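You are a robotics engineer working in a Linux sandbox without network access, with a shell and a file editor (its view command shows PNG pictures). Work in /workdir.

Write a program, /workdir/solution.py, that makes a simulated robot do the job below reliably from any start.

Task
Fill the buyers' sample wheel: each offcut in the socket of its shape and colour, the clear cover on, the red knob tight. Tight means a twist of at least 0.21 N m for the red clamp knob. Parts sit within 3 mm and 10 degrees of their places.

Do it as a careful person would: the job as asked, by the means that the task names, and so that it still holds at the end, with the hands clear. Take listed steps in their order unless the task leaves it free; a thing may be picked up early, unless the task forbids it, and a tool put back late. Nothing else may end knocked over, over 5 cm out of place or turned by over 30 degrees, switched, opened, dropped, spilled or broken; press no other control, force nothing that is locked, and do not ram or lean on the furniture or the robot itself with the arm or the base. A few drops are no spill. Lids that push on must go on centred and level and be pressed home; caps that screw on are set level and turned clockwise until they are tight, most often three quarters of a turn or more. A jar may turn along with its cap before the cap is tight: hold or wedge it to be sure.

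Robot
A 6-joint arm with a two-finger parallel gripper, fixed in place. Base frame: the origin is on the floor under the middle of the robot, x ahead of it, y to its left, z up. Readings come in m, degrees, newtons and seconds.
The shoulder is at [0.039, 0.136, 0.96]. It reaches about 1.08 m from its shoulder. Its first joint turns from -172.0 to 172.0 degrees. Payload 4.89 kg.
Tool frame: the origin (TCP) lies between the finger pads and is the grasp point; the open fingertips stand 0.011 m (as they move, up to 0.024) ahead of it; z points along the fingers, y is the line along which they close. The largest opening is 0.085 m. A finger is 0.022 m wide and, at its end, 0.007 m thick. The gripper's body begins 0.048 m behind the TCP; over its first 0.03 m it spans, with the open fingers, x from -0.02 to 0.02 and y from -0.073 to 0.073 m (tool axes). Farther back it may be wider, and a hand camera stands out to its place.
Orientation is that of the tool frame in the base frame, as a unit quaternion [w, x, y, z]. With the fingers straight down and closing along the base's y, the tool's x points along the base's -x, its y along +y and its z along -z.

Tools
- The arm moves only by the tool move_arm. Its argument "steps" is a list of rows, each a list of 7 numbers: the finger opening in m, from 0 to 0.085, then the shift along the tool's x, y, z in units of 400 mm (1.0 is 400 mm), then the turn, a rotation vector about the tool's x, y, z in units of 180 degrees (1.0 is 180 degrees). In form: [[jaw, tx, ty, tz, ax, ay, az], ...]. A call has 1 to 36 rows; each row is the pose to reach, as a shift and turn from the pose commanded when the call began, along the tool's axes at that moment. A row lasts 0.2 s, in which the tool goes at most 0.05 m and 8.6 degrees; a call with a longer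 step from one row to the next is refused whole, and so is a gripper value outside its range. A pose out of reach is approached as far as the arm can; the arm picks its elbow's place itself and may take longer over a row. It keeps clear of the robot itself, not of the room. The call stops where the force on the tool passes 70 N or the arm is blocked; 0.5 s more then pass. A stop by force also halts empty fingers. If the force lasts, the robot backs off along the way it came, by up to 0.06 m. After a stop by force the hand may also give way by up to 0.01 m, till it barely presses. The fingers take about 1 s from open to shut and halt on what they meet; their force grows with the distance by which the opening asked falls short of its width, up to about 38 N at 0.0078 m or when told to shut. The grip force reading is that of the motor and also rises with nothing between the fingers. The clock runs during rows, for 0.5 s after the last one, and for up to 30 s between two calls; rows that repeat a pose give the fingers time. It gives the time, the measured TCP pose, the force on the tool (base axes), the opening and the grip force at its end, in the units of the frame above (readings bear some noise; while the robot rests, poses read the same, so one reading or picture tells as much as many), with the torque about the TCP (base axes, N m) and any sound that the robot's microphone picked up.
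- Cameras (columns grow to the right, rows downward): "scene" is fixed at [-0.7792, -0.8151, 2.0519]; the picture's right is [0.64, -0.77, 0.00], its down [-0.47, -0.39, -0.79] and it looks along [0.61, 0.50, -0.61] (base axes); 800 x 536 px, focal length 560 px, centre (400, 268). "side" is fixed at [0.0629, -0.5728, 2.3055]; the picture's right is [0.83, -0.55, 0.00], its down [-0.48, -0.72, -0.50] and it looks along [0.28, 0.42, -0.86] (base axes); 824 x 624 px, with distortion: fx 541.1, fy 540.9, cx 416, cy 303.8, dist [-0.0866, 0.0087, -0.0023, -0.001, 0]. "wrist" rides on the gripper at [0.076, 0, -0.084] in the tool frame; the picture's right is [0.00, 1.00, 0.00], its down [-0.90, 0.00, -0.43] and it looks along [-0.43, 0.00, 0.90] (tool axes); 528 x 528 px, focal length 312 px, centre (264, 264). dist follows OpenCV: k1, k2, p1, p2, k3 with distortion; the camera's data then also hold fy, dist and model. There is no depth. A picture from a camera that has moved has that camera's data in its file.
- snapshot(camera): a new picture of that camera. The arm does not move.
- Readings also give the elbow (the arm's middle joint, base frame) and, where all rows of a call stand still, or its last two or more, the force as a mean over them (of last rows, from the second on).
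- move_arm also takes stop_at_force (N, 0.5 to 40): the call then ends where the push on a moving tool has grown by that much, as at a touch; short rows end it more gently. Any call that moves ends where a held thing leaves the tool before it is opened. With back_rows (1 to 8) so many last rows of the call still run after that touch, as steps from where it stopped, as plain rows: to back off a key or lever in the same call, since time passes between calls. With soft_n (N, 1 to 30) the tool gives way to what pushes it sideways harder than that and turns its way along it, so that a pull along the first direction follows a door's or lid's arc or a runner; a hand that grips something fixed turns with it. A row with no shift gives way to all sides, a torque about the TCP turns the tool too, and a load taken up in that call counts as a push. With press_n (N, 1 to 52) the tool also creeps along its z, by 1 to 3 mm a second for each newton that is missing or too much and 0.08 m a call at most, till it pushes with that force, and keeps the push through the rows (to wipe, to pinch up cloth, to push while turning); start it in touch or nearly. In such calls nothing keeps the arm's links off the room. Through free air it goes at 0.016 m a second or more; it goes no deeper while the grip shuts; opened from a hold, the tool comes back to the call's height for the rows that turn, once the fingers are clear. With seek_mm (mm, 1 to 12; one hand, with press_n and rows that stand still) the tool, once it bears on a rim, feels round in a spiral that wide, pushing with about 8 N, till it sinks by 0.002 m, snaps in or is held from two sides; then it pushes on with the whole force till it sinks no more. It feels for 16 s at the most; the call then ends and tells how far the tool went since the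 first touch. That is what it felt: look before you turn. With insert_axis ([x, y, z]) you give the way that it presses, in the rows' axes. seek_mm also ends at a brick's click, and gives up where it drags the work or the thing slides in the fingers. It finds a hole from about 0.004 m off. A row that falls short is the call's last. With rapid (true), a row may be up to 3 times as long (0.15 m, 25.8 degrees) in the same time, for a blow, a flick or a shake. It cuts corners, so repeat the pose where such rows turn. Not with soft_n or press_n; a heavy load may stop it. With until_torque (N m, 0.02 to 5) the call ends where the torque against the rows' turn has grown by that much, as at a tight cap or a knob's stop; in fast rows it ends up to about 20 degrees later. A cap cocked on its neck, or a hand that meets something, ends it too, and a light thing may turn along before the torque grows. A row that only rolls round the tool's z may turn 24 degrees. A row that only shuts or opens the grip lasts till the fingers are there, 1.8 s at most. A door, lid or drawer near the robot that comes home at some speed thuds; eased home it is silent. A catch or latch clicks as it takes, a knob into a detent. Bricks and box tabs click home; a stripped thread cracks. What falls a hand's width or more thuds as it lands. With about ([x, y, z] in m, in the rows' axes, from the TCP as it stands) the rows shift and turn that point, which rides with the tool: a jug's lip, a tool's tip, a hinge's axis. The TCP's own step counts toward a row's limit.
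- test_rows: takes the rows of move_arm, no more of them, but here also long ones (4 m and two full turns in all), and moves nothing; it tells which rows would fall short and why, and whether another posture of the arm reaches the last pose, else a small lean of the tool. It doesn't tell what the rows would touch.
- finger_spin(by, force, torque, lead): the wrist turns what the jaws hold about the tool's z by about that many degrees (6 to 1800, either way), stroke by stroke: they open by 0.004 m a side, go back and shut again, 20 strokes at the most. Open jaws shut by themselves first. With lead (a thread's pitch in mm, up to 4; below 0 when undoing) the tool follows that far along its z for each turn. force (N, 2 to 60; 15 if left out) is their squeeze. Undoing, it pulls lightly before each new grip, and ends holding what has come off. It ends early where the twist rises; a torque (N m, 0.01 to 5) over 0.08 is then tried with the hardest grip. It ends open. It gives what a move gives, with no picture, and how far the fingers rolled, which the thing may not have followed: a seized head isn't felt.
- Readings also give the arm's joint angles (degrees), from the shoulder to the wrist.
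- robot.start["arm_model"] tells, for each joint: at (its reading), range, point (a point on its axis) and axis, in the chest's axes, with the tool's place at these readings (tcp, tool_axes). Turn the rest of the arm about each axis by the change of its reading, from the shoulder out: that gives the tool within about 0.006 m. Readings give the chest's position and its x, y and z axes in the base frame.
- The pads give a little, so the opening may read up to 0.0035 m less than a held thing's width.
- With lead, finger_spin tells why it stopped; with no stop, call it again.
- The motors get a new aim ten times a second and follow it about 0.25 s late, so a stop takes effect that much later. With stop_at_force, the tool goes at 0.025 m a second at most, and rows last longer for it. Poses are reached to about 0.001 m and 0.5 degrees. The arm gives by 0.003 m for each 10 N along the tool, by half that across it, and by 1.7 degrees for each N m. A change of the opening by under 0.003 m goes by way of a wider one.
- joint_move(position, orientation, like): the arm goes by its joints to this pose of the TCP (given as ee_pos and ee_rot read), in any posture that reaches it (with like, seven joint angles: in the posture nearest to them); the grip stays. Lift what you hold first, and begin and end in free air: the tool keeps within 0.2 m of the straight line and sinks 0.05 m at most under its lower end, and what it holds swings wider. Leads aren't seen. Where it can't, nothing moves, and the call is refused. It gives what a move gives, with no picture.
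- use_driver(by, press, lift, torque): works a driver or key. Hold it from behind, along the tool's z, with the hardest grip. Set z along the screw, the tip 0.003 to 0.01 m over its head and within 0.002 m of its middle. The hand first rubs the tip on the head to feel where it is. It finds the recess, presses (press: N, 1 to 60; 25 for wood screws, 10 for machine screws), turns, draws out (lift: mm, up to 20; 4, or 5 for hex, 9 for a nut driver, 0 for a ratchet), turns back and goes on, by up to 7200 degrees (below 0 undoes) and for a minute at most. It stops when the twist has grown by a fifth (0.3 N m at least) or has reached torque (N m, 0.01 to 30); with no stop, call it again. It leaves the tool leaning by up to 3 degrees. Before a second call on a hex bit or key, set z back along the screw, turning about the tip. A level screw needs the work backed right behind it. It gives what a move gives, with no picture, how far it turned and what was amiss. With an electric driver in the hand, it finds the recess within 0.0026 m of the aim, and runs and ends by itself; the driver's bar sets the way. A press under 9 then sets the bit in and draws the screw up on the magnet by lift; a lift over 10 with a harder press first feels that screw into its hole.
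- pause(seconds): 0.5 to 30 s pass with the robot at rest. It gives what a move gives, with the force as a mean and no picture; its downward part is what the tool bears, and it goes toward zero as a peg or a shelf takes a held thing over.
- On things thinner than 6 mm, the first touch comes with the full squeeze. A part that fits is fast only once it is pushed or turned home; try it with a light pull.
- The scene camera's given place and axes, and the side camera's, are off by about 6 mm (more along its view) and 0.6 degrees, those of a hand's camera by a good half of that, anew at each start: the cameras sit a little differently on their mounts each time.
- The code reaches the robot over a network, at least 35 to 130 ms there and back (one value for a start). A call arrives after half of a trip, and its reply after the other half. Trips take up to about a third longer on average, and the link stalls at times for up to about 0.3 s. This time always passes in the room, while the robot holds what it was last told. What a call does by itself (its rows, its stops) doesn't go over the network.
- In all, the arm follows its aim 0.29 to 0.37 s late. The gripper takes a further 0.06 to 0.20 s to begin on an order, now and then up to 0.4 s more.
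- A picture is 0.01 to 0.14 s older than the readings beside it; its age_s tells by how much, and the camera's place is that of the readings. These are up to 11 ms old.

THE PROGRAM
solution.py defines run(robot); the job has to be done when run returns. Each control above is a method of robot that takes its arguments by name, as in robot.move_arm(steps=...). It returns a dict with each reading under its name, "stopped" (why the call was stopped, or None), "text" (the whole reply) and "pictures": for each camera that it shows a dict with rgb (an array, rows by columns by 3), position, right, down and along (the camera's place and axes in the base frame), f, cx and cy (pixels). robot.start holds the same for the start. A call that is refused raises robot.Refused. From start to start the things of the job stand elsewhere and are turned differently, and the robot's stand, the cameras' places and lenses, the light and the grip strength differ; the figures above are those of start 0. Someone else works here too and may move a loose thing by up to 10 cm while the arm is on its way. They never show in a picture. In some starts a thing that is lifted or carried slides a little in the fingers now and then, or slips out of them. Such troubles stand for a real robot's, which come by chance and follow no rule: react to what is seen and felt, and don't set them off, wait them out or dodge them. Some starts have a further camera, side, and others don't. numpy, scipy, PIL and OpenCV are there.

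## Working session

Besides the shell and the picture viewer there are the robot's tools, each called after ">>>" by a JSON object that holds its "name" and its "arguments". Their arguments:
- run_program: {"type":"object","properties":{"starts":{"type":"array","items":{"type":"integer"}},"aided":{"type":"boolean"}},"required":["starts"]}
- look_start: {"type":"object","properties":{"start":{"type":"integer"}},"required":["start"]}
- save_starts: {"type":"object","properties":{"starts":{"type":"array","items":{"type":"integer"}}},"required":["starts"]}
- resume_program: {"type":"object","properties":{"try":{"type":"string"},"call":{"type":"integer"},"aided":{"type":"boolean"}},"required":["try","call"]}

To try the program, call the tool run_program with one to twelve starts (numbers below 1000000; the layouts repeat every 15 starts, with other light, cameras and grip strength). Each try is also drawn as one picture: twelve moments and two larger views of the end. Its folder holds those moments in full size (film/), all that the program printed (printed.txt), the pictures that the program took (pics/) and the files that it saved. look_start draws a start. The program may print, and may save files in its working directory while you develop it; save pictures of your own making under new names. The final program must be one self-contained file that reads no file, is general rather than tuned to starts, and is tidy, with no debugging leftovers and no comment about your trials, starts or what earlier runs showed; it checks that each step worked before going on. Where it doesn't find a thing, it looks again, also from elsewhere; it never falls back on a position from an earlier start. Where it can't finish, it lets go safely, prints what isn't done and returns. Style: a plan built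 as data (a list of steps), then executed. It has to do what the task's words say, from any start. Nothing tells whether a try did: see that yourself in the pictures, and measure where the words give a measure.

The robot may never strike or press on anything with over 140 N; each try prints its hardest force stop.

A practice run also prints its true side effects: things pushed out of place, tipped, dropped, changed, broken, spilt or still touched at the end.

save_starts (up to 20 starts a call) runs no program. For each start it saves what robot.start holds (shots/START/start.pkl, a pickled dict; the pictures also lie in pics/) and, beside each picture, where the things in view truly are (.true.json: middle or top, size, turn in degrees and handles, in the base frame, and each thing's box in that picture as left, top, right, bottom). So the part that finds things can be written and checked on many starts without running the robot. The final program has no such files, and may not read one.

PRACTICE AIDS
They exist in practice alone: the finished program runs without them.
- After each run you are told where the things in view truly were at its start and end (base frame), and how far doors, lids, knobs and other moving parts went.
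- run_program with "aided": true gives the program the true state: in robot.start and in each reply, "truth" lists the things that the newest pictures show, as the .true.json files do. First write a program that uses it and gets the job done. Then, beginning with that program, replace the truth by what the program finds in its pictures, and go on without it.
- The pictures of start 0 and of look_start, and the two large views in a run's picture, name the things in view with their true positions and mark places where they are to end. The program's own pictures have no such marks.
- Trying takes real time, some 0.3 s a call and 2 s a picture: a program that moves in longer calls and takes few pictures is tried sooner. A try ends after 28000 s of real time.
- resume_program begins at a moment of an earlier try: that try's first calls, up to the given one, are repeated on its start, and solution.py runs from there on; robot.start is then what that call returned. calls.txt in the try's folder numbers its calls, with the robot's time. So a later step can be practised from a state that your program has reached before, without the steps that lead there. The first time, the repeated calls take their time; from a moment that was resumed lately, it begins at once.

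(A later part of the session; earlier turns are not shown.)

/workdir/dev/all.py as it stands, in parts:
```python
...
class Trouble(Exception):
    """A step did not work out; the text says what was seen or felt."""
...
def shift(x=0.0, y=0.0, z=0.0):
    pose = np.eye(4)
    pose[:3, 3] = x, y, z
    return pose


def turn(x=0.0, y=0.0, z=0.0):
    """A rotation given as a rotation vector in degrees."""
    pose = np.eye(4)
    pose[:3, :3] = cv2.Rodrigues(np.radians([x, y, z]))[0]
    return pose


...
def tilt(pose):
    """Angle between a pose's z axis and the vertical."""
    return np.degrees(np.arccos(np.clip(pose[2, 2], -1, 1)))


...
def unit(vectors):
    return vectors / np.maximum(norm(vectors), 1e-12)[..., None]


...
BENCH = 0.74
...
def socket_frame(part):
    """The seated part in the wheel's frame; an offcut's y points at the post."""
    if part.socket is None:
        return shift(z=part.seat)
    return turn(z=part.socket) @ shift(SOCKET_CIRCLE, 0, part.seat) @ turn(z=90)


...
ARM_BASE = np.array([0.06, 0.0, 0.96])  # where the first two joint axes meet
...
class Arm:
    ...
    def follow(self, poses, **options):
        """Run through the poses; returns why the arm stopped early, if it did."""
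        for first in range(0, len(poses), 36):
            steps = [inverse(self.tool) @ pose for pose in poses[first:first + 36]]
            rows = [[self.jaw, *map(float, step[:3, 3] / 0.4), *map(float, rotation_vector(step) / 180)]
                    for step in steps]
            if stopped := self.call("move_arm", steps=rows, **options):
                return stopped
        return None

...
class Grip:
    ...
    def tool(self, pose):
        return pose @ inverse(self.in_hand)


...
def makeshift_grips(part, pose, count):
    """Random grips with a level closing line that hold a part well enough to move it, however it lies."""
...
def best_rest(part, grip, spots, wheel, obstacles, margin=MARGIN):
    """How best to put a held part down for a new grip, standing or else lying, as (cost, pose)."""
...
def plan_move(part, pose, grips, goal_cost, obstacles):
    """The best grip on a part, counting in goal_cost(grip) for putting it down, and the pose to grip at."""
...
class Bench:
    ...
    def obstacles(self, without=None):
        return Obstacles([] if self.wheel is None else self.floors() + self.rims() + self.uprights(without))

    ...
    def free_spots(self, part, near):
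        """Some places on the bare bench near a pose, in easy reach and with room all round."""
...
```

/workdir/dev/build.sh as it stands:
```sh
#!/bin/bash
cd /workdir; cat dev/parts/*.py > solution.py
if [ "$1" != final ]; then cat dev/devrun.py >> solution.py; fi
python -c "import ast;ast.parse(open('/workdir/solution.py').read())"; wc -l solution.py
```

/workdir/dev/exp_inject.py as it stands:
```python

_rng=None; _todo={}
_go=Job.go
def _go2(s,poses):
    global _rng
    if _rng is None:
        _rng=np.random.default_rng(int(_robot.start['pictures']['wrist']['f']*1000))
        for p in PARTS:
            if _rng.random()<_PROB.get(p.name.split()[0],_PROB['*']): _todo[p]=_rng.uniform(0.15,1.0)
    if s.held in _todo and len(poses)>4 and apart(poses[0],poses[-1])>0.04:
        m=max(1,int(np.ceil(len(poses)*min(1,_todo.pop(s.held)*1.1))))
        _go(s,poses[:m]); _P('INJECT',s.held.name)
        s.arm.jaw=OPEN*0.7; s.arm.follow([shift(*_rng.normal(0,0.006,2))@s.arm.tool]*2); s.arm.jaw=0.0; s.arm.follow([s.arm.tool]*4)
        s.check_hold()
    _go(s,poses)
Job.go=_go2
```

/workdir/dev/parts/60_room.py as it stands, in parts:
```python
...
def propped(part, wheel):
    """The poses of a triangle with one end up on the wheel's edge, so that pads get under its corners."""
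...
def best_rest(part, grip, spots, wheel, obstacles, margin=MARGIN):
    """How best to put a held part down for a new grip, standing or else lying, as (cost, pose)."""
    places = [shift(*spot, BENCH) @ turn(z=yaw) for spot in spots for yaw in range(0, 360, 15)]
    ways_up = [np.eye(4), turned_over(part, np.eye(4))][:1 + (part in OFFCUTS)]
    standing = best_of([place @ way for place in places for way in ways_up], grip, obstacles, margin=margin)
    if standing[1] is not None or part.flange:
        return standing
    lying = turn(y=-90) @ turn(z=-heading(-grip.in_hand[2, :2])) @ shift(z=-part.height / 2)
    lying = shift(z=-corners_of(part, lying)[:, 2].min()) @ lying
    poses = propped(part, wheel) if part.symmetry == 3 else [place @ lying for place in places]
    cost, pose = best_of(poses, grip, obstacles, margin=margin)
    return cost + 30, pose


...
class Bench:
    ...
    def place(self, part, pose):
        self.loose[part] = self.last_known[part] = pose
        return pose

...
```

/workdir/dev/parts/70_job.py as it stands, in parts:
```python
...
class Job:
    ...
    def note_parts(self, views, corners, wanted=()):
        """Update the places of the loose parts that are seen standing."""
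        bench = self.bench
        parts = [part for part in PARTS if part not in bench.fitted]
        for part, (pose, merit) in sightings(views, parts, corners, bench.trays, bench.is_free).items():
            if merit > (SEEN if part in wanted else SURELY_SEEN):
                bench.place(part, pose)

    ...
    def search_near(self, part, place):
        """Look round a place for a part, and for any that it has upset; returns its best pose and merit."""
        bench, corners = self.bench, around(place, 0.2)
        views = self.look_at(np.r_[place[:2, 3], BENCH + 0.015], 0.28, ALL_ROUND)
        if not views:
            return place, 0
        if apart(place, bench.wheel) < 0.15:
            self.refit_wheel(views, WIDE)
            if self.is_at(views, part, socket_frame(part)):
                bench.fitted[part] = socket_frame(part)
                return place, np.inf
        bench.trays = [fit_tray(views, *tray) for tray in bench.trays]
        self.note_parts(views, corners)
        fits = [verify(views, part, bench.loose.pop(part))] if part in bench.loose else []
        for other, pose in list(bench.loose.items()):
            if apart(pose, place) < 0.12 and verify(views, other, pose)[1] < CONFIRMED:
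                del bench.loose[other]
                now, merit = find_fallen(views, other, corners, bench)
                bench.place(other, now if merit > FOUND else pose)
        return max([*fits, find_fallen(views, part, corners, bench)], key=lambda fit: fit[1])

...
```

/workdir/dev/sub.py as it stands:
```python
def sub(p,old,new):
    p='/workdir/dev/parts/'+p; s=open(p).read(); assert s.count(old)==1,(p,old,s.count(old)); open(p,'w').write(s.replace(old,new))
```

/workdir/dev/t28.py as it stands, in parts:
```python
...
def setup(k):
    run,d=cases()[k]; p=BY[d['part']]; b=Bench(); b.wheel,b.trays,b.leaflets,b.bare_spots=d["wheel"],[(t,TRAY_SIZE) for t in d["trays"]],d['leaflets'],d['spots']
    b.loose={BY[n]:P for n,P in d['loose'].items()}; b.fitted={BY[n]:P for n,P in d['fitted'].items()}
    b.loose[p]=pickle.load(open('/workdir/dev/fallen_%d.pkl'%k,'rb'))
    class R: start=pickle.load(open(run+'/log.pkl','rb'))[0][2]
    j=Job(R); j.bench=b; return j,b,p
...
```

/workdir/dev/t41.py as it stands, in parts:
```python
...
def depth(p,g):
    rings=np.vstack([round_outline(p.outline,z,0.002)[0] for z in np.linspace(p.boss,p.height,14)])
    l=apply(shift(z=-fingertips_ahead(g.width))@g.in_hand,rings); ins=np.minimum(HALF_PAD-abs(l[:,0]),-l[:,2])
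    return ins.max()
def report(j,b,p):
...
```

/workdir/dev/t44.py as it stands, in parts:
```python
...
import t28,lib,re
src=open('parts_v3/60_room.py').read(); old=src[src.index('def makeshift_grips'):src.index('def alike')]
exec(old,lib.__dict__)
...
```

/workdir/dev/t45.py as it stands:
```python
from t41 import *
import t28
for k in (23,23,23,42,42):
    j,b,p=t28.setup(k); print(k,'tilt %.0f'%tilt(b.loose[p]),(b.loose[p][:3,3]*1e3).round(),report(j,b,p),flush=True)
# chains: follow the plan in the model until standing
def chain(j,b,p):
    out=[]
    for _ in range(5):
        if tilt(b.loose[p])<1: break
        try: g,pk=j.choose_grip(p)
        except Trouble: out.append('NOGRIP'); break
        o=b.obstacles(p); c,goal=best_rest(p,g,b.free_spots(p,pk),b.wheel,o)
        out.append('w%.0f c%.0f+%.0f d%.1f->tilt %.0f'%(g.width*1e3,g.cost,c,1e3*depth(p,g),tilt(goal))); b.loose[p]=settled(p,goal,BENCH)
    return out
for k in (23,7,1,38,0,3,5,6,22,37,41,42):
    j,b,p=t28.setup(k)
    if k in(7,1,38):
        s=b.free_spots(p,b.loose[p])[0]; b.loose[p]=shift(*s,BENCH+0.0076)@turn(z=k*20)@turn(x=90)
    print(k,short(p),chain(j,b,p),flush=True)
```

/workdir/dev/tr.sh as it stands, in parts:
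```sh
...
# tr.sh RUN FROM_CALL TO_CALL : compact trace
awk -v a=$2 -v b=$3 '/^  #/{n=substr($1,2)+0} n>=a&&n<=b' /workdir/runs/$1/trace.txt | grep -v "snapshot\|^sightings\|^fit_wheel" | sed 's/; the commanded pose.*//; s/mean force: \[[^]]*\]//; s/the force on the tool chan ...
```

```bash
cd /workdir/dev; export OMP_NUM_THREADS=1 OPENBLAS_NUM_THREADS=1; cat > t46.py <<'E'
from t41 import *
import t28,lib
j,b,p=t28.setup(37); s=b.free_spots(p,b.loose[p])[0]; print(s,b.loose[p][:3,3])
for yaw in range(0,360,60):
    P=shift(*s,BENCH+0.016)@turn(z=yaw)@turn(x=90)@shift(z=-0.009); b.loose[p]=P; o=b.obstacles(p); sp=b.free_spots(p,P)
    def gc(g):
        c,goal=best_rest(p,g,sp,b.wheel,o); return c if goal is not None and tilt(goal)<1 else np.inf
    t=time.process_time(); m=plan_move(p,P,list(makeshift_grips(p,P,5000)),gc,o)
    print(yaw,'t %.0f'%(time.process_time()-t),m and 'c %.0f goal %.0f w %.0f lean %.0f depth %.1f'%(m[0].cost,gc(m[0]),m[0].width*1e3,180-tilt(m[0].tool(m[1])),1e3*depth(p,m[0])),'|',report(j,b,p),flush=True)
E
timeout 570 python t46.py
```

```text
[ 0.58 -0.58] [ 0.73 -0.71  0.76]
0 t 48 c 25 goal 9 w 32 lean 28 depth 9.0 | knob t 48.2 stand w32 o43 c25 lean 27 skew 0 deep 10.9 room 13.0
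60 t 46 c 20 goal 14 w 32 lean 20 depth 11.0 | knob t 47.2 lay w32 o43 c9 lean 22 skew 0 deep 10.9 room 3.3
120 t 22 c 19 goal 3 w 32 lean 44 depth 10.8 | knob t 26.0 stand w32 o43 c19 lean 44 skew 0 deep 10.3 room 3.2
180 t 30 c 20 goal 4 w 32 lean 44 depth 10.9 | knob t 19.6 stand w32 o43 c17 lean 43 skew 0 deep 11.0 room 6.4
240 t 24 c 20 goal 4 w 32 lean 40 depth 10.8 | knob t 24.0 stand w32 o43 c17 lean 53 skew 0 deep 9.9 room 9.3
300 t 18 c 18 goal 3 w 32 lean 43 depth 10.7 | knob t 20.5 stand w32 o43 c17 lean 49 skew 0 deep 10.8 room 3.3
```

```bash
cd /workdir/dev; export OMP_NUM_THREADS=1 OPENBLAS_NUM_THREADS=1; python - <<'E'
from sub import sub
sub('60_room.py','''    poses = propped(part, wheel) if part.symmetry == 3 else [place @ lying for place in places]
''','''    in_line = [place for place in places if abs(place[:2, 0] @ unit((place[:3, 3] - ARM_BASE)[:2])) > 0.9]
    poses = propped(part, wheel) if part.symmetry == 3 else [place @ lying for place in in_line]
''')
sub('60_room.py','''    """How best to put a held part down for a new grip, standing or else lying, as (cost, pose)."""''','''    """How best to put a held part down for a new grip, standing or else lying along the arm, as (cost, pose)."""''')
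sub('70_job.py','''        bench = self.bench
        for _ in range(12):
            if part in bench.fitted:
                return
            if part not in bench.loose:''','''        bench, moves_left = self.bench, 12
        while part not in bench.fitted:
            if (moves_left := moves_left - 1) < 0:
                raise Trouble(f"the {part.name} did not get to its place")
            if part not in bench.loose:''')
sub('70_job.py','''                    bench.fitted[part] = socket_frame(part)
        raise Trouble(f"the {part.name} did not get to its place")
''','''                    bench.fitted[part] = socket_frame(part)
''')
E
sed -i 's/^for k in (23,23,23,42,42):/for k in ():/; s/^for k in (23,7,1,38,0,3,5,6,22,37,41,42):/for k in (37,41,42,5,0,3,6,22,34,35,10):/' t45.py; timeout 570 python t45.py; cd ..; dev/tr.sh 019_start75 560 580 220
```

```text
37 knob ['w32 c32+30 d8.4->tilt 90', 'w32 c20+5 d10.5->tilt 0']
41 nylon ['w40 c20+31 d6.9->tilt 90', 'w16 c19+4 d9.1->tilt 180']
42 lead ['w40 c26+31 d8.5->tilt 90', 'w40 c19+32 d10.3->tilt 90', 'w26 c17+5 d10.8->tilt 0']
5 lead ['w40 c20+31 d7.4->tilt 90', 'w40 c13+31 d10.5->tilt 90', 'w27 c16+8 d10.5->tilt 180']
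0 iron ['w40 c42+31 d8.1->tilt 90', 'w24 c12+3 d11.0->tilt 0']
3 brass ['w40 c13+31 d10.3->tilt 90', 'w22 c14+2 d11.0->tilt 0']
6 copper ['w40 c23+31 d10.6->tilt 90', 'w22 c13+3 d10.7->tilt 0']
22 bakelite ['w40 c26+31 d10.7->tilt 90', 'w27 c17+2 d9.6->tilt 0']
34 iron ['w40 c12+31 d10.5->tilt 90', 'w23 c12+4 d11.0->tilt 180']
35 brass ['w40 c17+32 d10.8->tilt 90', 'w24 c14+3 d10.9->tilt 180']
10 brass ['w40 c13+31 d10.7->tilt 90', 'w23 c12+3 d10.9->tilt 180']
find_held d [ 0.1 -0.1 0. ] rv[-0. 0. -0.8] m 1.02 [ 805.3 -301.3 837.7] yaw -120.6 tilt 0.3 TRUE [0.806, -0.3, 0.838] yaw -121.0 tilt 0
 #561 mv 8 f6 t 1136.6 [0.8029, -0.3026, 0.8188] F [-0.4, 0.7, -0.5] w 0.0141 25.7 
find_held d [0.3 0. 0.1] rv[0. 0. 0.3] m 0.94 [ 803.7 -302.1 798.1] yaw -121.9 tilt 0.3 TRUE [0.804, -0.301, 0.798] yaw -122.0 tilt 0
 #563 mv 2 f6 t 1138.5 [0.8035, -0.3026, 0.8113] F [0.4, 0.9, -0.8] w 0.0141 26.0 
find_held d [0.1 0. 0. ] rv[-0. 0. -0.1] m 0.97 [ 804.6 -302.2 790.7] yaw -121.9 tilt 0.2 TRUE [0.805, -0.301, 0.791] yaw -122.0 tilt 0
 #565 mv 1 f6 t 1139.7 [0.8027, -0.3026, 0.8099] F [-0.6, -0.2, -1.4] w 0.0141 25.7 
 #566 mv 5 f6 t 1141.6 [0.8029, -0.3029, 0.7925] F [-0.8, -0.9, 0.5] w 0.0141 25.5 stopped in row 5: TOUCH
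 #567 mv 1 t 1143.2 [0.8029, -0.3029, 0.7925] F [0.1, 0.4, -0.5] w 0.0225 0.1 
 #568 mv 4 t 1144.7 [0.8035, -0.3039, 0.8587] F [-0.1, -0.1, -0.7] w 0.0225 0.0 
is_at lead hal True m 1.34 d [ 0.1 -0.1 0.2] TRUE [0.804, -0.301, 0.772] yaw -122.0 tilt 0
plan_move bakelite oval cost 36 exact 1 w 17.0 o 28.0 lean 36
 #570 mv 36 t 1153.1 [1.0038, 0.0332, 0.8576] F [0.7, -0.1, 0.4] w 0.0284 0.1 
 #571 mv 1 t 1154.1 [1.0107, 0.0423, 0.8555] F [0.1, 0.0, 0.1] w 0.0284 0.2 
verify bakelite m 1.02 d [-0.9 0.4 -0. ] [1021.4 16.4 760. ] yaw 106.4 tilt 0.0 TRUE [1.02, 0.016, 0.76] yaw 114.0 tilt 0
verify bakelite m 1.00 d [-0.3 0.3 0. ] [1020. 16.5 760. ] yaw 112.1 tilt 0.0 TRUE [1.02, 0.016, 0.76] yaw 114.0 tilt 0
PRINT the bakelite oval in its socket: there is no clear way for the arm
 #573 mv 2 t 1156.1 [1.01, 0.0416, 0.8804] F [0.7, -0.2, 0.1] w 0.0284 0.1 
 #574 mv 36 t 1164.1 [0.8694, -0.2511, 0.9074] F [-0.1, 1.0, 0.3] w 0.0854 0.0 
 #575 mv 9 t 1166.6 [0.8326, -0.3243, 0.9115] F [0.2, 0.6, 0.2] w 0.0854 0.0 
 #577 mv 24 t 1172.3 [0.8554, -0.3337, 0.9159] F [0.6, -0.2, -0.5] w 0.0854 0.1 
plan_move bakelite oval NONE
plan_move bakelite oval cost 7 exact 0 w 26.1 o 37.1 lean 28
 #579 mv 9 t 1177.4 [0.9998, 0.0172, 0.8428] F [-1.2, -0.2, -0.4] w 0.0375 0.0 
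verify bakelite m 1.37 d [-0.4 -1.5 -0. ] [1021. 14.9 759.9] yaw 115.1 tilt 0.0 TRUE [1.02, 0.016, 0.76] yaw 114.0 tilt 0
verify bakelite m 1.38 d [ 0.1 -0. -0. ] [1021. 14.9 759.9] yaw 115.4 tilt 0.0 TRUE [1.02, 0.016, 0.76] yaw 114.0 tilt 0
```

```bash
cd /workdir; sed -i "s/int(_robot.start\['pictures'\]\['wrist'\]\['f'\]\*1000)/int(_robot.start['pictures']['wrist']['rgb'].sum())/" dev/exp_inject.py; grep -n default_rng dev/exp_inject.py; dev/build.sh; echo "_PROB={'*':0.2,'nylon':0.6,'copper':0.5,'clear':0.25,'red':0.75}" >> solution.py; cat dev/exp_inject.py >> solution.py
```

```text
7:        _rng=np.random.default_rng(int(_robot.start['pictures']['wrist']['rgb'].sum()))
1702 solution.py
```

>>> {"name": "run_program", "arguments": {"starts": [82,83,84,85,86,87,88,89], "aided": true}}

```text
start 82: the program ran to its end; ended at 776 s after 421 calls; force stops 0; side effects: none; picture: runs/020_start82/film.png
truly, at the start (base frame, m): sample wheel middle [0.77, -0.245, 0.786], turned -90.0 degrees; brass hexagon middle [0.962, 0.048, 0.76], turned 105.0 degrees; aluminium square middle [0.901, 0.176, 0.76], turned 177.0 degrees; copper round middle [0.573, -0.153, 0.76], turned -93.0 degrees; cast iron pentagon middle [0.616, -0.287, 0.76], turned 11.0 degrees; nylon rod middle [0.651, 0.077, 0.76], turned -117.0 degrees; rusty steel flat middle [0.908, -0.161, 0.76], turned 144.0 degrees; zinc triangle middle [0.631, -0.138, 0.76], turned 87.0 degrees; bakelite oval middle [0.702, 0.08, 0.764], turned 138.0 degrees; lead half round middle [0.708, -0.019, 0.764], turned -30.0 degrees; clear cover disc middle [0.791, -0.526, 0.756], turned -167.0 degrees; red clamp knob middle [0.614, -0.363, 0.749], turned -156.0 degrees; offcut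 tray middle [0.78, 0.03, 0.746], turned -90.0 degrees
truly, at the end (base frame, m): sample wheel middle [0.77, -0.245, 0.786], turned -90.0 degrees; brass hexagon middle [0.704, -0.245, 0.772], turned -29.0 degrees; aluminium square middle [0.719, -0.287, 0.772], turned 130.0 degrees; copper round middle [0.758, -0.31, 0.772], turned -103.0 degrees; cast iron pentagon middle [0.803, -0.301, 0.772], turned 30.0 degrees; nylon rod middle [0.832, -0.267, 0.772], turned 112.0 degrees; rusty steel flat middle [0.832, -0.222, 0.772], turned 110.0 degrees; zinc triangle middle [0.801, -0.185, 0.772], turned 31.0 degrees; bakelite oval middle [0.759, -0.18, 0.772], turned -166.0 degrees; lead half round middle [0.72, -0.203, 0.772], turned -129.0 degrees; clear cover disc middle [0.77, -0.244, 0.805], turned -152.0 degrees; red clamp knob middle [0.77, -0.245, 0.826], turned -159.0 degrees; offcut tray middle [0.78, 0.03, 0.746], turned -90.0 degrees
the brass hexagon in its socket: the brass hexagon left the fingers
the rusty steel flat in its socket: the rusty steel flat left the fingers
the nylon rod in its socket: the nylon rod left the fingers
the red knob on the stud: the red clamp knob left the fingers
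done: the wheel is filled and clamped
cpu 87 calls 422

start 83: the program ran to its end; ended at 765 s after 409 calls; force stops 0; side effects: none; picture: runs/020_start83/film.png
truly, at the start (base frame, m): sample wheel middle [0.845, -0.413, 0.786], turned -99.0 degrees; brass hexagon middle [0.771, -0.147, 0.764], turned -169.0 degrees; aluminium square middle [0.871, 0.069, 0.76], turned -29.0 degrees; copper round middle [0.693, -0.374, 0.76], turned 66.0 degrees; cast iron pentagon middle [0.58, -0.058, 0.76], turned -83.0 degrees; nylon rod middle [0.901, -0.26, 0.76], turned 75.0 degrees; rusty steel flat middle [0.801, -0.225, 0.764], turned -180.0 degrees; zinc triangle middle [0.645, -0.181, 0.76], turned 103.0 degrees; bakelite oval middle [0.981, -0.069, 0.76], turned 78.0 degrees; lead half round middle [0.771, -0.028, 0.764], turned -88.0 degrees; clear cover disc middle [0.831, -0.647, 0.756], turned -89.0 degrees; red clamp knob middle [0.596, -0.837, 0.749], turned 43.0 degrees
truly, at the end (base frame, m): sample wheel middle [0.845, -0.413, 0.786], turned -99.0 degrees; brass hexagon middle [0.78, -0.402, 0.772], turned -159.0 degrees; aluminium square middle [0.789, -0.446, 0.772], turned -59.0 degrees; copper round middle [0.824, -0.474, 0.772], turned 77.0 degrees; cast iron pentagon middle [0.867, -0.474, 0.772], turned 95.0 degrees; nylon rod middle [0.902, -0.444, 0.772], turned 78.0 degrees; rusty steel flat middle [0.91, -0.401, 0.772], turned -79.0 degrees; zinc triangle middle [0.885, -0.359, 0.772], turned 20.0 degrees; bakelite oval middle [0.844, -0.347, 0.772], turned 2.0 degrees; lead half round middle [0.802, -0.364, 0.772], turned -139.0 degrees; clear cover disc middle [0.846, -0.413, 0.805], turned -8.0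 degrees; red clamp knob middle [0.845, -0.413, 0.826], turned 124.0 degrees; offcut tray middle [0.83, -0.12, 0.746], turned -90.0 degrees
the nylon rod in its socket: the nylon rod left the fingers
the nylon rod in its socket: the nylon rod left the fingers
done: the wheel is filled and clamped
cpu 80 calls 410

start 84: the program ran to its end; ended at 653 s after 332 calls; force stops 0; side effects: none; picture: runs/020_start84/film.png
truly, at the start (base frame, m): sample wheel middle [0.788, -0.399, 0.786], turned 7.0 degrees; brass hexagon middle [0.82, -0.1, 0.764], turned 54.0 degrees; aluminium square middle [1.025, -0.02, 0.76], turned -10.0 degrees; copper round middle [0.782, -0.157, 0.764], turned 170.0 degrees; cast iron pentagon middle [0.626, -0.115, 0.76], turned -155.0 degrees; nylon rod middle [0.717, -0.017, 0.764], turned -62.0 degrees; rusty steel flat middle [0.621, 0.035, 0.76], turned 151.0 degrees; zinc triangle middle [0.915, -0.242, 0.76], turned 120.0 degrees; bakelite oval middle [0.972, -0.104, 0.76], turned -109.0 degrees; lead half round middle [0.553, -0.316, 0.76], turned 123.0 degrees; clear cover disc middle [0.806, -0.66, 0.756], turned -92.0 degrees; red clamp knob middle [0.612, -0.637, 0.749], turned 131.0 degrees
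truly, at the end (base frame, m): sample wheel middle [0.788, -0.399, 0.786], turned 7.0 degrees; brass hexagon middle [0.796, -0.464, 0.772], turned 69.0 degrees; aluminium square middle [0.836, -0.444, 0.772], turned 46.0 degrees; copper round middle [0.854, -0.403, 0.772], turned 158.0 degrees; cast iron pentagon middle [0.84, -0.361, 0.772], turned -161.0 degrees; nylon rod middle [0.802, -0.335, 0.772], turned -75.0 degrees; rusty steel flat middle [0.758, -0.341, 0.772], turned -153.0 degrees; zinc triangle middle [0.725, -0.376, 0.772], turned 126.0 degrees; bakelite oval middle [0.725, -0.419, 0.772], turned -73.0 degrees; lead half round middle [0.752, -0.454, 0.772], turned -34.0 degrees; clear cover disc middle [0.787, -0.399, 0.805], turned 35.0 degrees; red clamp knob middle [0.788, -0.399, 0.826], turned 137.0 degrees; offcut tray middle [0.78, -0.12, 0.746], turned -90.0 degrees
the copper round in its socket: the copper round left the fingers
the red knob on the stud: the red clamp knob left the fingers
done: the wheel is filled and clamped
cpu 57 calls 333

start 85: the program ran to its end; ended at 1192 s after 589 calls; force stops 0; side effects: none; picture: runs/020_start85/film.png
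truly, at the start (base frame, m): sample wheel middle [0.73, -0.294, 0.786], turned 103.0 degrees; brass hexagon middle [0.541, -0.24, 0.76], turned 138.0 degrees; aluminium square middle [0.715, -0.062, 0.764], turned 98.0 degrees; copper round middle [0.484, -0.003, 0.76], turned 95.0 degrees; cast iron pentagon middle [0.921, -0.043, 0.76], turned -59.0 degrees; nylon rod middle [0.95, 0.017, 0.76], turned -155.0 degrees; rusty steel flat middle [0.745, 0.176, 0.76], turned 0.0 degrees; zinc triangle middle [0.555, -0.122, 0.76], turned 71.0 degrees; bakelite oval middle [0.56, 0.105, 0.76], turned -87.0 degrees; lead half round middle [0.668, 0.076, 0.764], turned 123.0 degrees; clear cover disc middle [0.737, -0.539, 0.756], turned -87.0 degrees; red clamp knob middle [0.538, -0.684, 0.749], turned -175.0 degrees; offcut tray middle [0.73, -0.02, 0.746], turned -90.0 degrees
truly, at the end (base frame, m): sample wheel middle [0.73, -0.294, 0.786], turned 103.0 degrees; brass hexagon middle [0.794, -0.279, 0.772], turned 163.0 degrees; aluminium square middle [0.769, -0.242, 0.772], turned 54.0 degrees; copper round middle [0.726, -0.229, 0.772], turned 24.0 degrees; cast iron pentagon middle [0.685, -0.246, 0.772], turned 6.0 degrees; nylon rod middle [0.664, -0.287, 0.772], turned -143.0 degrees; rusty steel flat middle [0.675, -0.33, 0.772], turned -57.0 degrees; zinc triangle middle [0.713, -0.359, 0.772], turned 44.0 degrees; bakelite oval middle [0.756, -0.355, 0.772], turned -157.0 degrees; lead half round middle [0.788, -0.323, 0.772], turned 64.0 degrees; clear cover disc middle [0.729, -0.294, 0.805], turned -74.0 degrees; red clamp knob middle [0.73, -0.294, 0.826], turned -148.0 degrees; offcut tray middle [0.73, -0.02, 0.746], turned -90.0 degrees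; sample wheel leaflet middle [0.976, -0.305, 0.873], turned -90.0 degrees; cover tray middle [0.724, -0.566, 0.746], turned -87.0 degrees
the copper round in its socket: the copper round left the fingers
the nylon rod in its socket: the nylon rod left the fingers
the bakelite oval in its socket: the bakelite oval left the fingers
the zinc triangle in its socket: the zinc triangle left the fingers
the red knob on the stud: the red clamp knob left the fingers
done: the wheel is filled and clamped
cpu 246 calls 590

start 86: the program ran to its end; ended at 844 s after 428 calls; force stops 0; side effects: none; picture: runs/020_start86/film.png
truly, at the start (base frame, m): sample wheel middle [0.819, -0.368, 0.786], turned 96.0 degrees; brass hexagon middle [0.645, -0.433, 0.76], turned 33.0 degrees; aluminium square middle [0.743, -0.209, 0.76], turned 133.0 degrees; copper round middle [0.66, 0.01, 0.76], turned -59.0 degrees; cast iron pentagon middle [0.903, -0.152, 0.764], turned 133.0 degrees; nylon rod middle [1.025, -0.054, 0.76], turned -98.0 degrees; rusty steel flat middle [0.978, 0.071, 0.76], turned 167.0 degrees; zinc triangle middle [0.811, 0.084, 0.76], turned -150.0 degrees; bakelite oval middle [0.851, 0.026, 0.764], turned -18.0 degrees; lead half round middle [0.786, 0.002, 0.764], turned -178.0 degrees; clear cover disc middle [0.844, -0.599, 0.756], turned -90.0 degrees; red clamp knob middle [0.573, -0.533, 0.749], turned -68.0 degrees; offcut tray middle [0.819, -0.077, 0.746], turned -89.0 degrees
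truly, at the end (base frame, m): sample wheel middle [0.819, -0.368, 0.786], turned 96.0 degrees; brass hexagon middle [0.884, -0.36, 0.772], turned 36.0 degrees; aluminium square middle [0.864, -0.321, 0.772], turned 136.0 degrees; copper round middle [0.823, -0.302, 0.772], turned -72.0 degrees; cast iron pentagon middle [0.779, -0.315, 0.772], turned 141.0 degrees; nylon rod middle [0.755, -0.352, 0.772], turned 24.0 degrees; rusty steel flat middle [0.76, -0.396, 0.772], turned -64.0 degrees; zinc triangle middle [0.789, -0.427, 0.772], turned 96.0 degrees; bakelite oval middle [0.837, -0.431, 0.772], turned 13.0 degrees; lead half round middle [0.873, -0.404, 0.772], turned 55.0 degrees; clear cover disc middle [0.819, -0.368, 0.805], turned 22.0 degrees; red clamp knob middle [0.819, -0.368, 0.826], turned 76.0 degrees; offcut tray middle [0.819, -0.077, 0.746], turned -89.0 degrees
the copper round in its socket: the copper round left the fingers
the rusty steel flat in its socket: the rusty steel flat left the fingers
the bakelite oval in its socket: the bakelite oval left the fingers
the red knob on the stud: the red clamp knob left the fingers
done: the wheel is filled and clamped
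cpu 89 calls 429

start 87: the program ran to its end; ended at 1234 s after 632 calls; force stops 0; side effects: none; picture: runs/020_start87/film.png
truly, at the start (base frame, m): sample wheel middle [0.787, -0.452, 0.786], turned -90.0 degrees; brass hexagon middle [0.58, -0.315, 0.76], turned -96.0 degrees; aluminium square middle [0.931, -0.197, 0.76], turned -24.0 degrees; copper round middle [0.847, -0.175, 0.764], turned -87.0 degrees; cast iron pentagon middle [0.597, -0.229, 0.76], turned -179.0 degrees; nylon rod middle [0.853, -0.232, 0.764], turned 7.0 degrees; rusty steel flat middle [0.711, 0.021, 0.76], turned -59.0 degrees; zinc triangle middle [0.584, -0.139, 0.76], turned 49.0 degrees; bakelite oval middle [0.788, -0.187, 0.764], turned 47.0 degrees; lead half round middle [0.633, -0.338, 0.76], turned 44.0 degrees; clear cover disc middle [0.767, -0.74, 0.756], turned 27.0 degrees; red clamp knob middle [0.899, -0.597, 0.749], turned 8.0 degrees
truly, at the end (base frame, m): sample wheel middle [0.787, -0.452, 0.786], turned -90.0 degrees; brass hexagon middle [0.721, -0.452, 0.772], turned 90.0 degrees; aluminium square middle [0.737, -0.494, 0.772], turned -50.0 degrees; copper round middle [0.776, -0.517, 0.772], turned 30.0 degrees; cast iron pentagon middle [0.822, -0.509, 0.772], turned 66.0 degrees; nylon rod middle [0.849, -0.474, 0.772], turned 137.0 degrees; rusty steel flat middle [0.848, -0.429, 0.772], turned -70.0 degrees; zinc triangle middle [0.818, -0.393, 0.772], turned 30.0 degrees; bakelite oval middle [0.775, -0.388, 0.772], turned 11.0 degrees; lead half round middle [0.737, -0.411, 0.772], turned 49.0 degrees; clear cover disc middle [0.787, -0.451, 0.805], turned 38.0 degrees; red clamp knob middle [0.787, -0.452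, 0.826], turned 111.0 degrees; offcut tray middle [0.78, -0.17, 0.746], turned -90.0 degrees
the copper round in its socket: the copper round left the fingers
the brass hexagon in its socket: the brass hexagon left the fingers
the nylon rod in its socket: the nylon rod left the fingers
the cast iron pentagon in its socket: the cast iron pentagon left the fingers
the lead half round in its socket: the lead half round left the fingers
the clear cover on: the clear cover left the fingers
the red knob on the stud: the red clamp knob left the fingers
done: the wheel is filled and clamped
cpu 175 calls 633

start 88: the program ran to its end; ended at 892 s after 442 calls; force stops 0; side effects: none; picture: runs/020_start88/film.png
truly, at the start (base frame, m): sample wheel middle [0.54, -0.337, 0.786], turned -98.0 degrees; brass hexagon middle [0.734, -0.161, 0.764], turned -111.0 degrees; aluminium square middle [0.472, -0.04, 0.76], turned -120.0 degrees; copper round middle [0.561, 0.04, 0.76], turned 39.0 degrees; cast iron pentagon middle [0.783, -0.433, 0.76], turned -51.0 degrees; nylon rod middle [0.773, -0.149, 0.764], turned -158.0 degrees; rusty steel flat middle [0.982, -0.077, 0.76], turned -50.0 degrees; zinc triangle middle [0.539, -0.136, 0.76], turned 41.0 degrees; bakelite oval middle [0.668, -0.027, 0.764], turned -135.0 degrees; lead half round middle [0.641, 0.122, 0.76], turned 140.0 degrees; clear cover disc middle [0.751, -0.595, 0.756], turned -89.0 degrees; red clamp knob middle [0.6, -0.554, 0.749], turned 154.0 degrees; offcut tray middle [0.73, -0.07, 0.746], turned -90.0 degrees
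truly, at the end (base frame, m): sample wheel middle [0.54, -0.337, 0.786], turned -98.0 degrees; brass hexagon middle [0.475, -0.327, 0.772], turned -160.0 degrees; aluminium square middle [0.485, -0.371, 0.772], turned -148.0 degrees; copper round middle [0.52, -0.399, 0.772], turned 179.0 degrees; cast iron pentagon middle [0.566, -0.397, 0.772], turned -50.0 degrees; nylon rod middle [0.599, -0.368, 0.772], turned -143.0 degrees; rusty steel flat middle [0.605, -0.323, 0.772], turned -77.0 degrees; zinc triangle middle [0.58, -0.282, 0.772], turned 22.0 degrees; bakelite oval middle [0.538, -0.271, 0.772], turned -176.0 degrees; lead half round middle [0.496, -0.289, 0.772], turned -139.0 degrees; clear cover disc middle [0.54, -0.337, 0.805], turned 8.0 degrees; red clamp knob middle [0.54, -0.337, 0.826], turned -175.0 degrees; cover tray middle [0.737, -0.621, 0.746], turned -89.0 degrees; offcut tray middle [0.73, -0.07, 0.746], turned -90.0 degrees
the copper round in its socket: the copper round left the fingers
the nylon rod in its socket: the nylon rod left the fingers
the red knob on the stud: the red clamp knob left the fingers
done: the wheel is filled and clamped
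cpu 122 calls 443

start 89: the program ran to its end; ended at 3139 s after 1354 calls; force stops 0; side effects: none; picture: runs/020_start89/film.png
truly, at the start (base frame, m): sample wheel middle [0.58, -0.309, 0.786], turned -6.0 degrees; brass hexagon middle [0.633, -0.114, 0.76], turned -138.0 degrees; aluminium square middle [1.039, -0.015, 0.76], turned -85.0 degrees; copper round middle [0.916, -0.028, 0.76], turned 53.0 degrees; cast iron pentagon middle [0.795, -0.375, 0.76], turned -73.0 degrees; nylon rod middle [0.684, -0.063, 0.764], turned -161.0 degrees; rusty steel flat middle [0.893, -0.343, 0.76], turned -111.0 degrees; zinc triangle middle [0.69, 0.011, 0.764], turned -65.0 degrees; bakelite oval middle [0.804, 0.152, 0.76], turned -100.0 degrees; lead half round middle [0.823, -0.309, 0.76], turned -176.0 degrees; clear cover disc middle [0.794, -0.549, 0.756], turned -90.0 degrees; red clamp knob middle [0.74, -0.771, 0.749], turned -28.0 degrees; offcut tray middle [0.773, -0.05, 0.746], turned -88.0 degrees
truly, at the end (base frame, m): sample wheel middle [0.58, -0.309, 0.786], turned -6.0 degrees; brass hexagon middle [0.573, -0.375, 0.772], turned -125.0 degrees; aluminium square middle [0.617, -0.364, 0.772], turned -145.0 degrees; copper round middle [0.643, -0.327, 0.772], turned -144.0 degrees; cast iron pentagon middle [0.641, -0.282, 0.772], turned -101.0 degrees; nylon rod middle [0.608, -0.25, 0.772], turned 142.0 degrees; rusty steel flat middle [0.564, -0.245, 0.772], turned 14.0 degrees; zinc triangle middle [0.528, -0.268, 0.772], turned -5.0 degrees; bakelite oval middle [0.515, -0.314, 0.772], turned 94.0 degrees; lead half round middle [0.533, -0.355, 0.772], turned -45.0 degrees; clear cover disc middle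 [0.58, -0.309, 0.805], turned 24.0 degrees; red clamp knob middle [0.58, -0.309, 0.826], turned -38.0 degrees; cover tray middle [0.78, -0.575, 0.746], turned -90.0 degrees; offcut tray middle [0.773, -0.05, 0.746], turned -88.0 degrees
the copper round in its socket: the copper round left the fingers
the nylon rod in its socket: the nylon rod left the fingers
the red knob on the stud: the red clamp knob left the fingers
the red knob on the stud: the red clamp knob did not get to its place
the red knob on the stud: the red clamp knob did not get to its place
the red knob on the stud: the red clamp knob did not get to its place
the red knob on the stud: the red clamp knob did not get to its place
done: the wheel is filled and clamped
cpu 1532 calls 1355
```

```bash
cd /workdir; n=$(grep -n "INJECT red" runs/020_start89/trace.txt | cut -d: -f1); tail -n +$n runs/020_start89/trace.txt | grep "plan_move\|find_fallen\|PRINT\|set_down" | cut -c1-150 | sed 's/red clamp knob//; s/red clam//' | head -70
```

```text
PRINT the red knob on the stud: the  left the fingers
find_fallen  m 1.32 [ 610.6 -638.6  749. ] yaw -167.2 tilt 180.0 TRUE [0.611, -0.638, 0.749] yaw -130.0 tilt 180
plan_move  NONE
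plan_move  cost 26 exact 0 w 31.7 o 42.7 lean 36
plan_move  NONE
plan_move  cost 24 exact 0 w 31.8 o 42.8 lean 42
set_down done
plan_move  NONE
plan_move  cost 21 exact 0 w 31.8 o 42.8 lean 23
find_fallen  m 0.99 [ 579.6 -584.4  755.9] yaw 60.8 tilt 90.0 TRUE [0.579, -0.585, 0.756] yaw 60.0 tilt 90
find_fallen  m 0.90 [ 581.8 -585.3  753.6] yaw 57.1 tilt 20.5 TRUE [0.579, -0.585, 0.756] yaw 60.0 tilt 90
find_fallen  m 0.98 [ 579.4 -584.3  756. ] yaw 60.1 tilt 90.0 TRUE [0.579, -0.585, 0.756] yaw 60.0 tilt 90
find_fallen  m 1.10 [ 580.3 -583.7  756. ] yaw 59.2 tilt 90.0 TRUE [0.579, -0.585, 0.756] yaw 60.0 tilt 90
find_fallen  m 0.99 [ 579.6 -584.5  755.9] yaw 60.1 tilt 90.0 TRUE [0.579, -0.585, 0.756] yaw 60.0 tilt 90
plan_move  NONE
plan_move  cost 10 exact 0 w 31.8 o 42.8 lean 34
set_down done
plan_move  NONE
plan_move  cost 9 exact 0 w 31.8 o 42.8 lean 19
set_down done
plan_move  NONE
plan_move  cost 9 exact 0 w 31.8 o 42.8 lean 19
set_down done
plan_move  NONE
plan_move  cost 9 exact 0 w 31.8 o 42.8 lean 19
set_down done
plan_move  NONE
plan_move  cost 9 exact 0 w 31.8 o 42.8 lean 22
set_down done
plan_move  NONE
plan_move  cost 10 exact 0 w 31.8 o 42.8 lean 13
set_down done
plan_move  NONE
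plan_move  cost 9 exact 0 w 31.8 o 42.8 lean 22
set_down done
PRINT the red knob on the stud: the  did not get to its place
plan_move  NONE
plan_move  cost 9 exact 0 w 31.8 o 42.8 lean 22
set_down done
plan_move  NONE
plan_move  cost 9 exact 0 w 31.8 o 42.8 lean 20
set_down done
plan_move  NONE
plan_move  cost 9 exact 0 w 31.8 o 42.8 lean 23
set_down done
plan_move  NONE
plan_move  cost 9 exact 0 w 31.8 o 42.8 lean 19
set_down done
plan_move  NONE
plan_move  cost 9 exact 0 w 31.8 o 42.8 lean 18
set_down done
plan_move  NONE
plan_move  cost 9 exact 0 w 31.8 o 42.8 lean 13
set_down done
plan_move  NONE
plan_move  cost 9 exact 0 w 31.8 o 42.8 lean 18
set_down done
plan_move  NONE
plan_move  cost 9 exact 0 w 31.8 o 42.8 lean 18
set_down done
plan_move  NONE
plan_move  cost 10 exact 0 w 31.8 o 42.8 lean 7
set_down done
plan_move  NONE
plan_move  cost 9 exact 0 w 31.8 o 42.8 lean 19
set_down done
plan_move  NONE
plan_move  cost 9 exact 0 w 31.8 o 42.8 lean 19
set_down done
plan_move  NONE
```

```bash
cd /workdir; n=$(grep -n "INJECT red" runs/020_start89/trace.txt | cut -d: -f1); tail -n +$n runs/020_start89/trace.txt | grep -v "snapshot\|^sightings" | awk '/plan_move.*cost/{k++} k==2||k==6' | sed 's/red clamp knob//; s/red clam//; s/; the commanded pose.*//; s/move_arm/mv/; s/  */ /g' | cut -c1-170; echo; tail -n +$n runs/020_start89/trace.txt | grep -B1 "^plan_move.*NONE" -A3| grep "^verify\|^  #" | head -3;  tail -n +$n runs/020_start89/trace.txt | grep -A6 "^plan_move.*cost" | grep "^verify" | awk 'NR%6==1' | cut -c1-150 | head -20
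```

```text
plan_move cost 24 exact 0 w 31.8 o 42.8 lean 42
 #388 mv 12 t 613.0 [0.6247, -0.5986, 0.8379] F [-0.8, 0.3, 0.5] w 0.0427 0.1 
verify m 1.13 d [ 0.5 -0.2 -0. ] [ 611.2 -637.3 749. ] yaw -0.0 tilt 180.0 TRUE [0.611, -0.638, 0.749] yaw -130.0 tilt 180
verify m 1.13 d [ 0.5 -0.2 -0. ] [ 611.2 -637.3 749. ] yaw -0.0 tilt 180.0 TRUE [0.611, -0.638, 0.749] yaw -130.0 tilt 180
 #390 mv 1 t 614.0 [0.6166, -0.6226, 0.8098] F [0.4, 0.0, -0.1] w 0.0427 0.1 
verify m 1.10 d [ 0. 0.5 -0.1] [ 611.2 -636.9 748.9] yaw -0.0 tilt 180.0 TRUE [0.611, -0.638, 0.749] yaw -130.0 tilt 180
verify m 1.10 d [ 0. 0.5 -0.1] [ 611.2 -636.9 748.9] yaw -0.0 tilt 180.0 TRUE [0.611, -0.638, 0.749] yaw -130.0 tilt 180
 #392 mv 1 t 615.0 [0.6161, -0.6233, 0.8074] F [0.2, 0.4, 0.0] w 0.0427 0.0 
 #393 mv 9 {'stop_at_force': 4} t 617.5 [0.617, -0.6216, 0.766] F [-0.1, 0.0, -0.3] w 0.0427 0.1 
verify m 1.07 d [-0.5 -2. 0.1] [ 610.8 -638.9 749. ] yaw -0.0 tilt 180.0 TRUE [0.611, -0.638, 0.749] yaw -130.0 tilt 180
 #395 mv 1 t 618.5 [0.6159, -0.6246, 0.7671] F [-0.2, -0.1, -0.6] w 0.0427 0.2 
 #396 mv 1 t 620.0 [0.6159, -0.6246, 0.7671] F [0.4, 0.0, -0.3] w 0.0318 43.1 mean force: [0.05, 0.05, 0.1]
 #398 mv 4 t 621.5 [0.6159, -0.6245, 0.8324] F [-0.4, 0.0, -0.2] w 0.0318 43.9 
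find_held d [-0.1 0. -0. ] rv[ 0. -0. 0.] m 0.76 [ 610.9 -639.4 814.5] yaw 0.0 tilt 180.0 TRUE [0.611, -0.638, 0.814] yaw -130.0 tilt 180
 #400 mv 22 t 626.8 [0.5633, -0.572, 0.8383] F [0.6, -1.0, 0.0] w 0.0318 44.2 
find_held d [ 0. -0. 0.] rv[0. 0.1 0. ] m 0.70 [ 579.2 -580.3 822.8] yaw -120.1 tilt 89.7 TRUE [0.579, -0.581, 0.824] yaw 59.0 tilt 90
 #402 mv 2 t 628.0 [0.5637, -0.5725, 0.7952] F [-0.2, 0.0, -0.8] w 0.0318 44.0 
 #403 mv 8 {'stop_at_force': 3} t 630.1 [0.5651, -0.5719, 0.7704] F [0.1, 0.1, 0.7] w 0.0318 43.7 stopped in row 8: the force on the tool changed by as much as was asked
 #404 mv 1 t 631.2 [0.566, -0.5724, 0.7704] F [-0.1, 0.6, -0.7] w 0.0405 0.0 mean force: [0.38, 0.27, 0.07]
 #405 mv 4 t 632.6 [0.5656, -0.5709, 0.8369] F [0.5, -0.7, -0.2] w 0.0405 0.0 
set_down done
plan_move NONE
plan_move cost 9 exact 0 w 31.8 o 42.8 lean 19
 #505 mv 1 t 928.6 [0.5308, -0.5082, 0.8446] F [0.9, 0.3, -0.1] w 0.0425 0.1 
verify m 1.16 d [-0.7 0.3 0. ] [ 539.3 -519.7 755.9] yaw 30.0 tilt 90.0 TRUE [0.539, -0.52, 0.756] yaw 31.0 tilt 90
verify m 1.16 d [-0.7 0.3 0. ] [ 539.3 -519.7 755.9] yaw 30.0 tilt 90.0 TRUE [0.539, -0.52, 0.756] yaw 31.0 tilt 90
 #507 mv 1 t 929.7 [0.537, -0.5154, 0.8101] F [0.1, -0.2, 0.1] w 0.0425 0.0 
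verify m 1.06 d [-0.2 0.3 0. ] [ 539. -519.4 755.9] yaw 30.0 tilt 90.0 TRUE [0.539, -0.52, 0.756] yaw 31.0 tilt 90
verify m 1.06 d [-0.2 0.3 0. ] [ 539. -519.4 755.9] yaw 30.0 tilt 90.0 TRUE [0.539, -0.52, 0.756] yaw 31.0 tilt 90
 #509 mv 1 t 930.7 [0.5371, -0.5171, 0.8077] F [0.6, -0.6, -0.1] w 0.0425 0.0 
 #510 mv 9 {'stop_at_force': 4} t 933.2 [0.5384, -0.5151, 0.7695] F [1.5, 0.5, 0.3] w 0.0425 0.0 
verify m 0.97 d [0. 0.3 0. ] [ 539.1 -519.1 756. ] yaw 30.0 tilt 90.0 TRUE [0.539, -0.52, 0.756] yaw 31.0 tilt 90
 #512 mv 1 t 934.2 [0.5365, -0.5178, 0.7677] F [0.6, 0.8, -0.3] w 0.0425 0.1 
 #513 mv 1 t 936.0 [0.5366, -0.5178, 0.7676] F [0.2, 0.8, 0.2] w 0.0311 44.3 mean force: [0.08, -0.11, -0.06]
 #515 mv 4 t 937.6 [0.5367, -0.5186, 0.833] F [0.1, -1.2, -0.2] w 0.0311 43.7 
find_held d [-0.7 0. -0.2] rv[ 0. 0. -0.] m 0.74 [ 538.4 -521.3 821.3] yaw 30.3 tilt 89.8 TRUE [0.538, -0.521, 0.821] yaw 30.0 tilt 90
 #517 mv 1 t 938.6 [0.5379, -0.5167, 0.8334] F [0.3, -0.4, 0.5] w 0.0311 43.6 
find_held d [-0.1 0. -0. ] rv[ 0. 0. -0.] m 0.77 [ 539.6 -519.5 821.9] yaw 29.8 tilt 89.9 TRUE [0.539, -0.519, 0.822] yaw 30.0 tilt 90
 #519 mv 2 t 939.8 [0.538, -0.5172, 0.7926] F [-0.1, -0.7, 0.1] w 0.0311 43.3 
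 #520 mv 8 {'stop_at_force': 3} t 941.9 [0.5391, -0.518, 0.7679] F [-0.4, -0.8, 0.0] w 0.0311 43.5 stopped in row 7: the force on the tool changed by as much as was asked
 #521 mv 1 t 942.9 [0.5397, -0.5173, 0.7678] F [0.0, 0.7, -0.1] w 0.0403 0.0 mean force: [-0.07, 0.12, -0.05]
 #522 mv 4 t 944.4 [0.5381, -0.5184, 0.8336] F [-0.3, -0.2, 0.3] w 0.0403 0.1 
set_down done
plan_move NONE

  #386 move_arm 19  t 591.3 [0.5919, -0.61, 0.841] F [0.4, -0.1, 0.5] w 0.0427 0.0 
  #387 snapshot
verify red clam m 1.17 d [ 1.8 -2.  18. ] [ 610.7 -637.1  749. ] yaw -0.0 tilt 180.0 TRUE [0.611, -0.638, 0.749] yaw -130.0 tilt 180
verify red clam m 1.16 d [ 0.2  1.2 -0. ] [ 610.8 -637.4  749. ] yaw -180.0 tilt 180.0 TRUE [0.611, -0.638, 0.749] yaw -130.0 tilt 180
verify red clam m 1.19 d [-1.4  0.1  0. ] [ 578.2 -584.3  755.9] yaw 60.8 tilt 90.0 TRUE [0.579, -0.585, 0.756] yaw 60.0 tilt 90
verify red clam m 1.15 d [1.2 0.1 0. ] [ 541.2 -519.9  755.9] yaw 30.0 tilt 90.0 TRUE [0.541, -0.52, 0.756] yaw 30.0 tilt 90
verify red clam m 1.12 d [-1.3  1.3  0. ] [ 538.7 -538.7  755.9] yaw 30.0 tilt 90.0 TRUE [0.539, -0.539, 0.756] yaw 30.0 tilt 90
verify red clam m 0.94 d [ 0.8 -0.5  0. ] [ 560.8 -580.5  755.9] yaw 30.0 tilt 90.0 TRUE [0.56, -0.58, 0.756] yaw 30.0 tilt 90
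verify red clam m 1.10 d [-2.1  0.6  0. ] [ 557.9 -579.4  755.9] yaw 30.0 tilt 90.0 TRUE [0.557, -0.579, 0.756] yaw 30.0 tilt 90
verify red clam m 1.10 d [-1.1  0.4  0. ] [ 558.9 -579.6  755.9] yaw 30.0 tilt 90.0 TRUE [0.559, -0.58, 0.756] yaw 30.0 tilt 90
verify red clam m 0.98 d [1.2 0.2 0. ] [ 561.2 -579.8  755.9] yaw 30.0 tilt 90.0 TRUE [0.561, -0.58, 0.756] yaw 30.0 tilt 90
verify red clam m 0.92 d [-0.5  2.   0. ] [ 519.5 -558.   755.9] yaw 30.0 tilt 90.0 TRUE [0.519, -0.558, 0.756] yaw 30.0 tilt 90
verify red clam m 1.12 d [-0.9  0.4  0. ] [ 559.1 -579.6  755.9] yaw 30.0 tilt 90.0 TRUE [0.559, -0.58, 0.756] yaw 29.0 tilt 90
verify red clam m 1.13 d [-0.9  0.3  0. ] [ 559.1 -579.7  755.9] yaw 30.0 tilt 90.0 TRUE [0.559, -0.58, 0.756] yaw 30.0 tilt 90
verify red clam m 1.08 d [0.4 1.4 0. ] [ 560.4 -578.6  755.9] yaw 30.0 tilt 90.0 TRUE [0.56, -0.579, 0.756] yaw 30.0 tilt 90
verify red clam m 0.88 d [-0.3 -0.8  0. ] [ 559.7 -580.8  755.9] yaw 30.0 tilt 90.0 TRUE [0.559, -0.581, 0.756] yaw 30.0 tilt 90
verify red clam m 0.92 d [-0.7  1.3  0. ] [ 559.3 -558.7  755.9] yaw 30.0 tilt 90.0 TRUE [0.559, -0.558, 0.756] yaw 31.0 tilt 90
verify red clam m 1.06 d [0.4 0.4 0. ] [ 560.4 -579.6  755.9] yaw 30.0 tilt 90.0 TRUE [0.56, -0.58, 0.756] yaw 30.0 tilt 90
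verify red clam m 1.11 d [2.  1.8 0. ] [ 562.  -578.2  755.9] yaw 30.0 tilt 90.0 TRUE [0.562, -0.579, 0.756] yaw 30.0 tilt 90
verify red clam m 0.97 d [-0.1 -0.3 -0. ] [ 519.9 -500.3  755.9] yaw 30.0 tilt 90.0 TRUE [0.519, -0.5, 0.756] yaw 30.0 tilt 90
```

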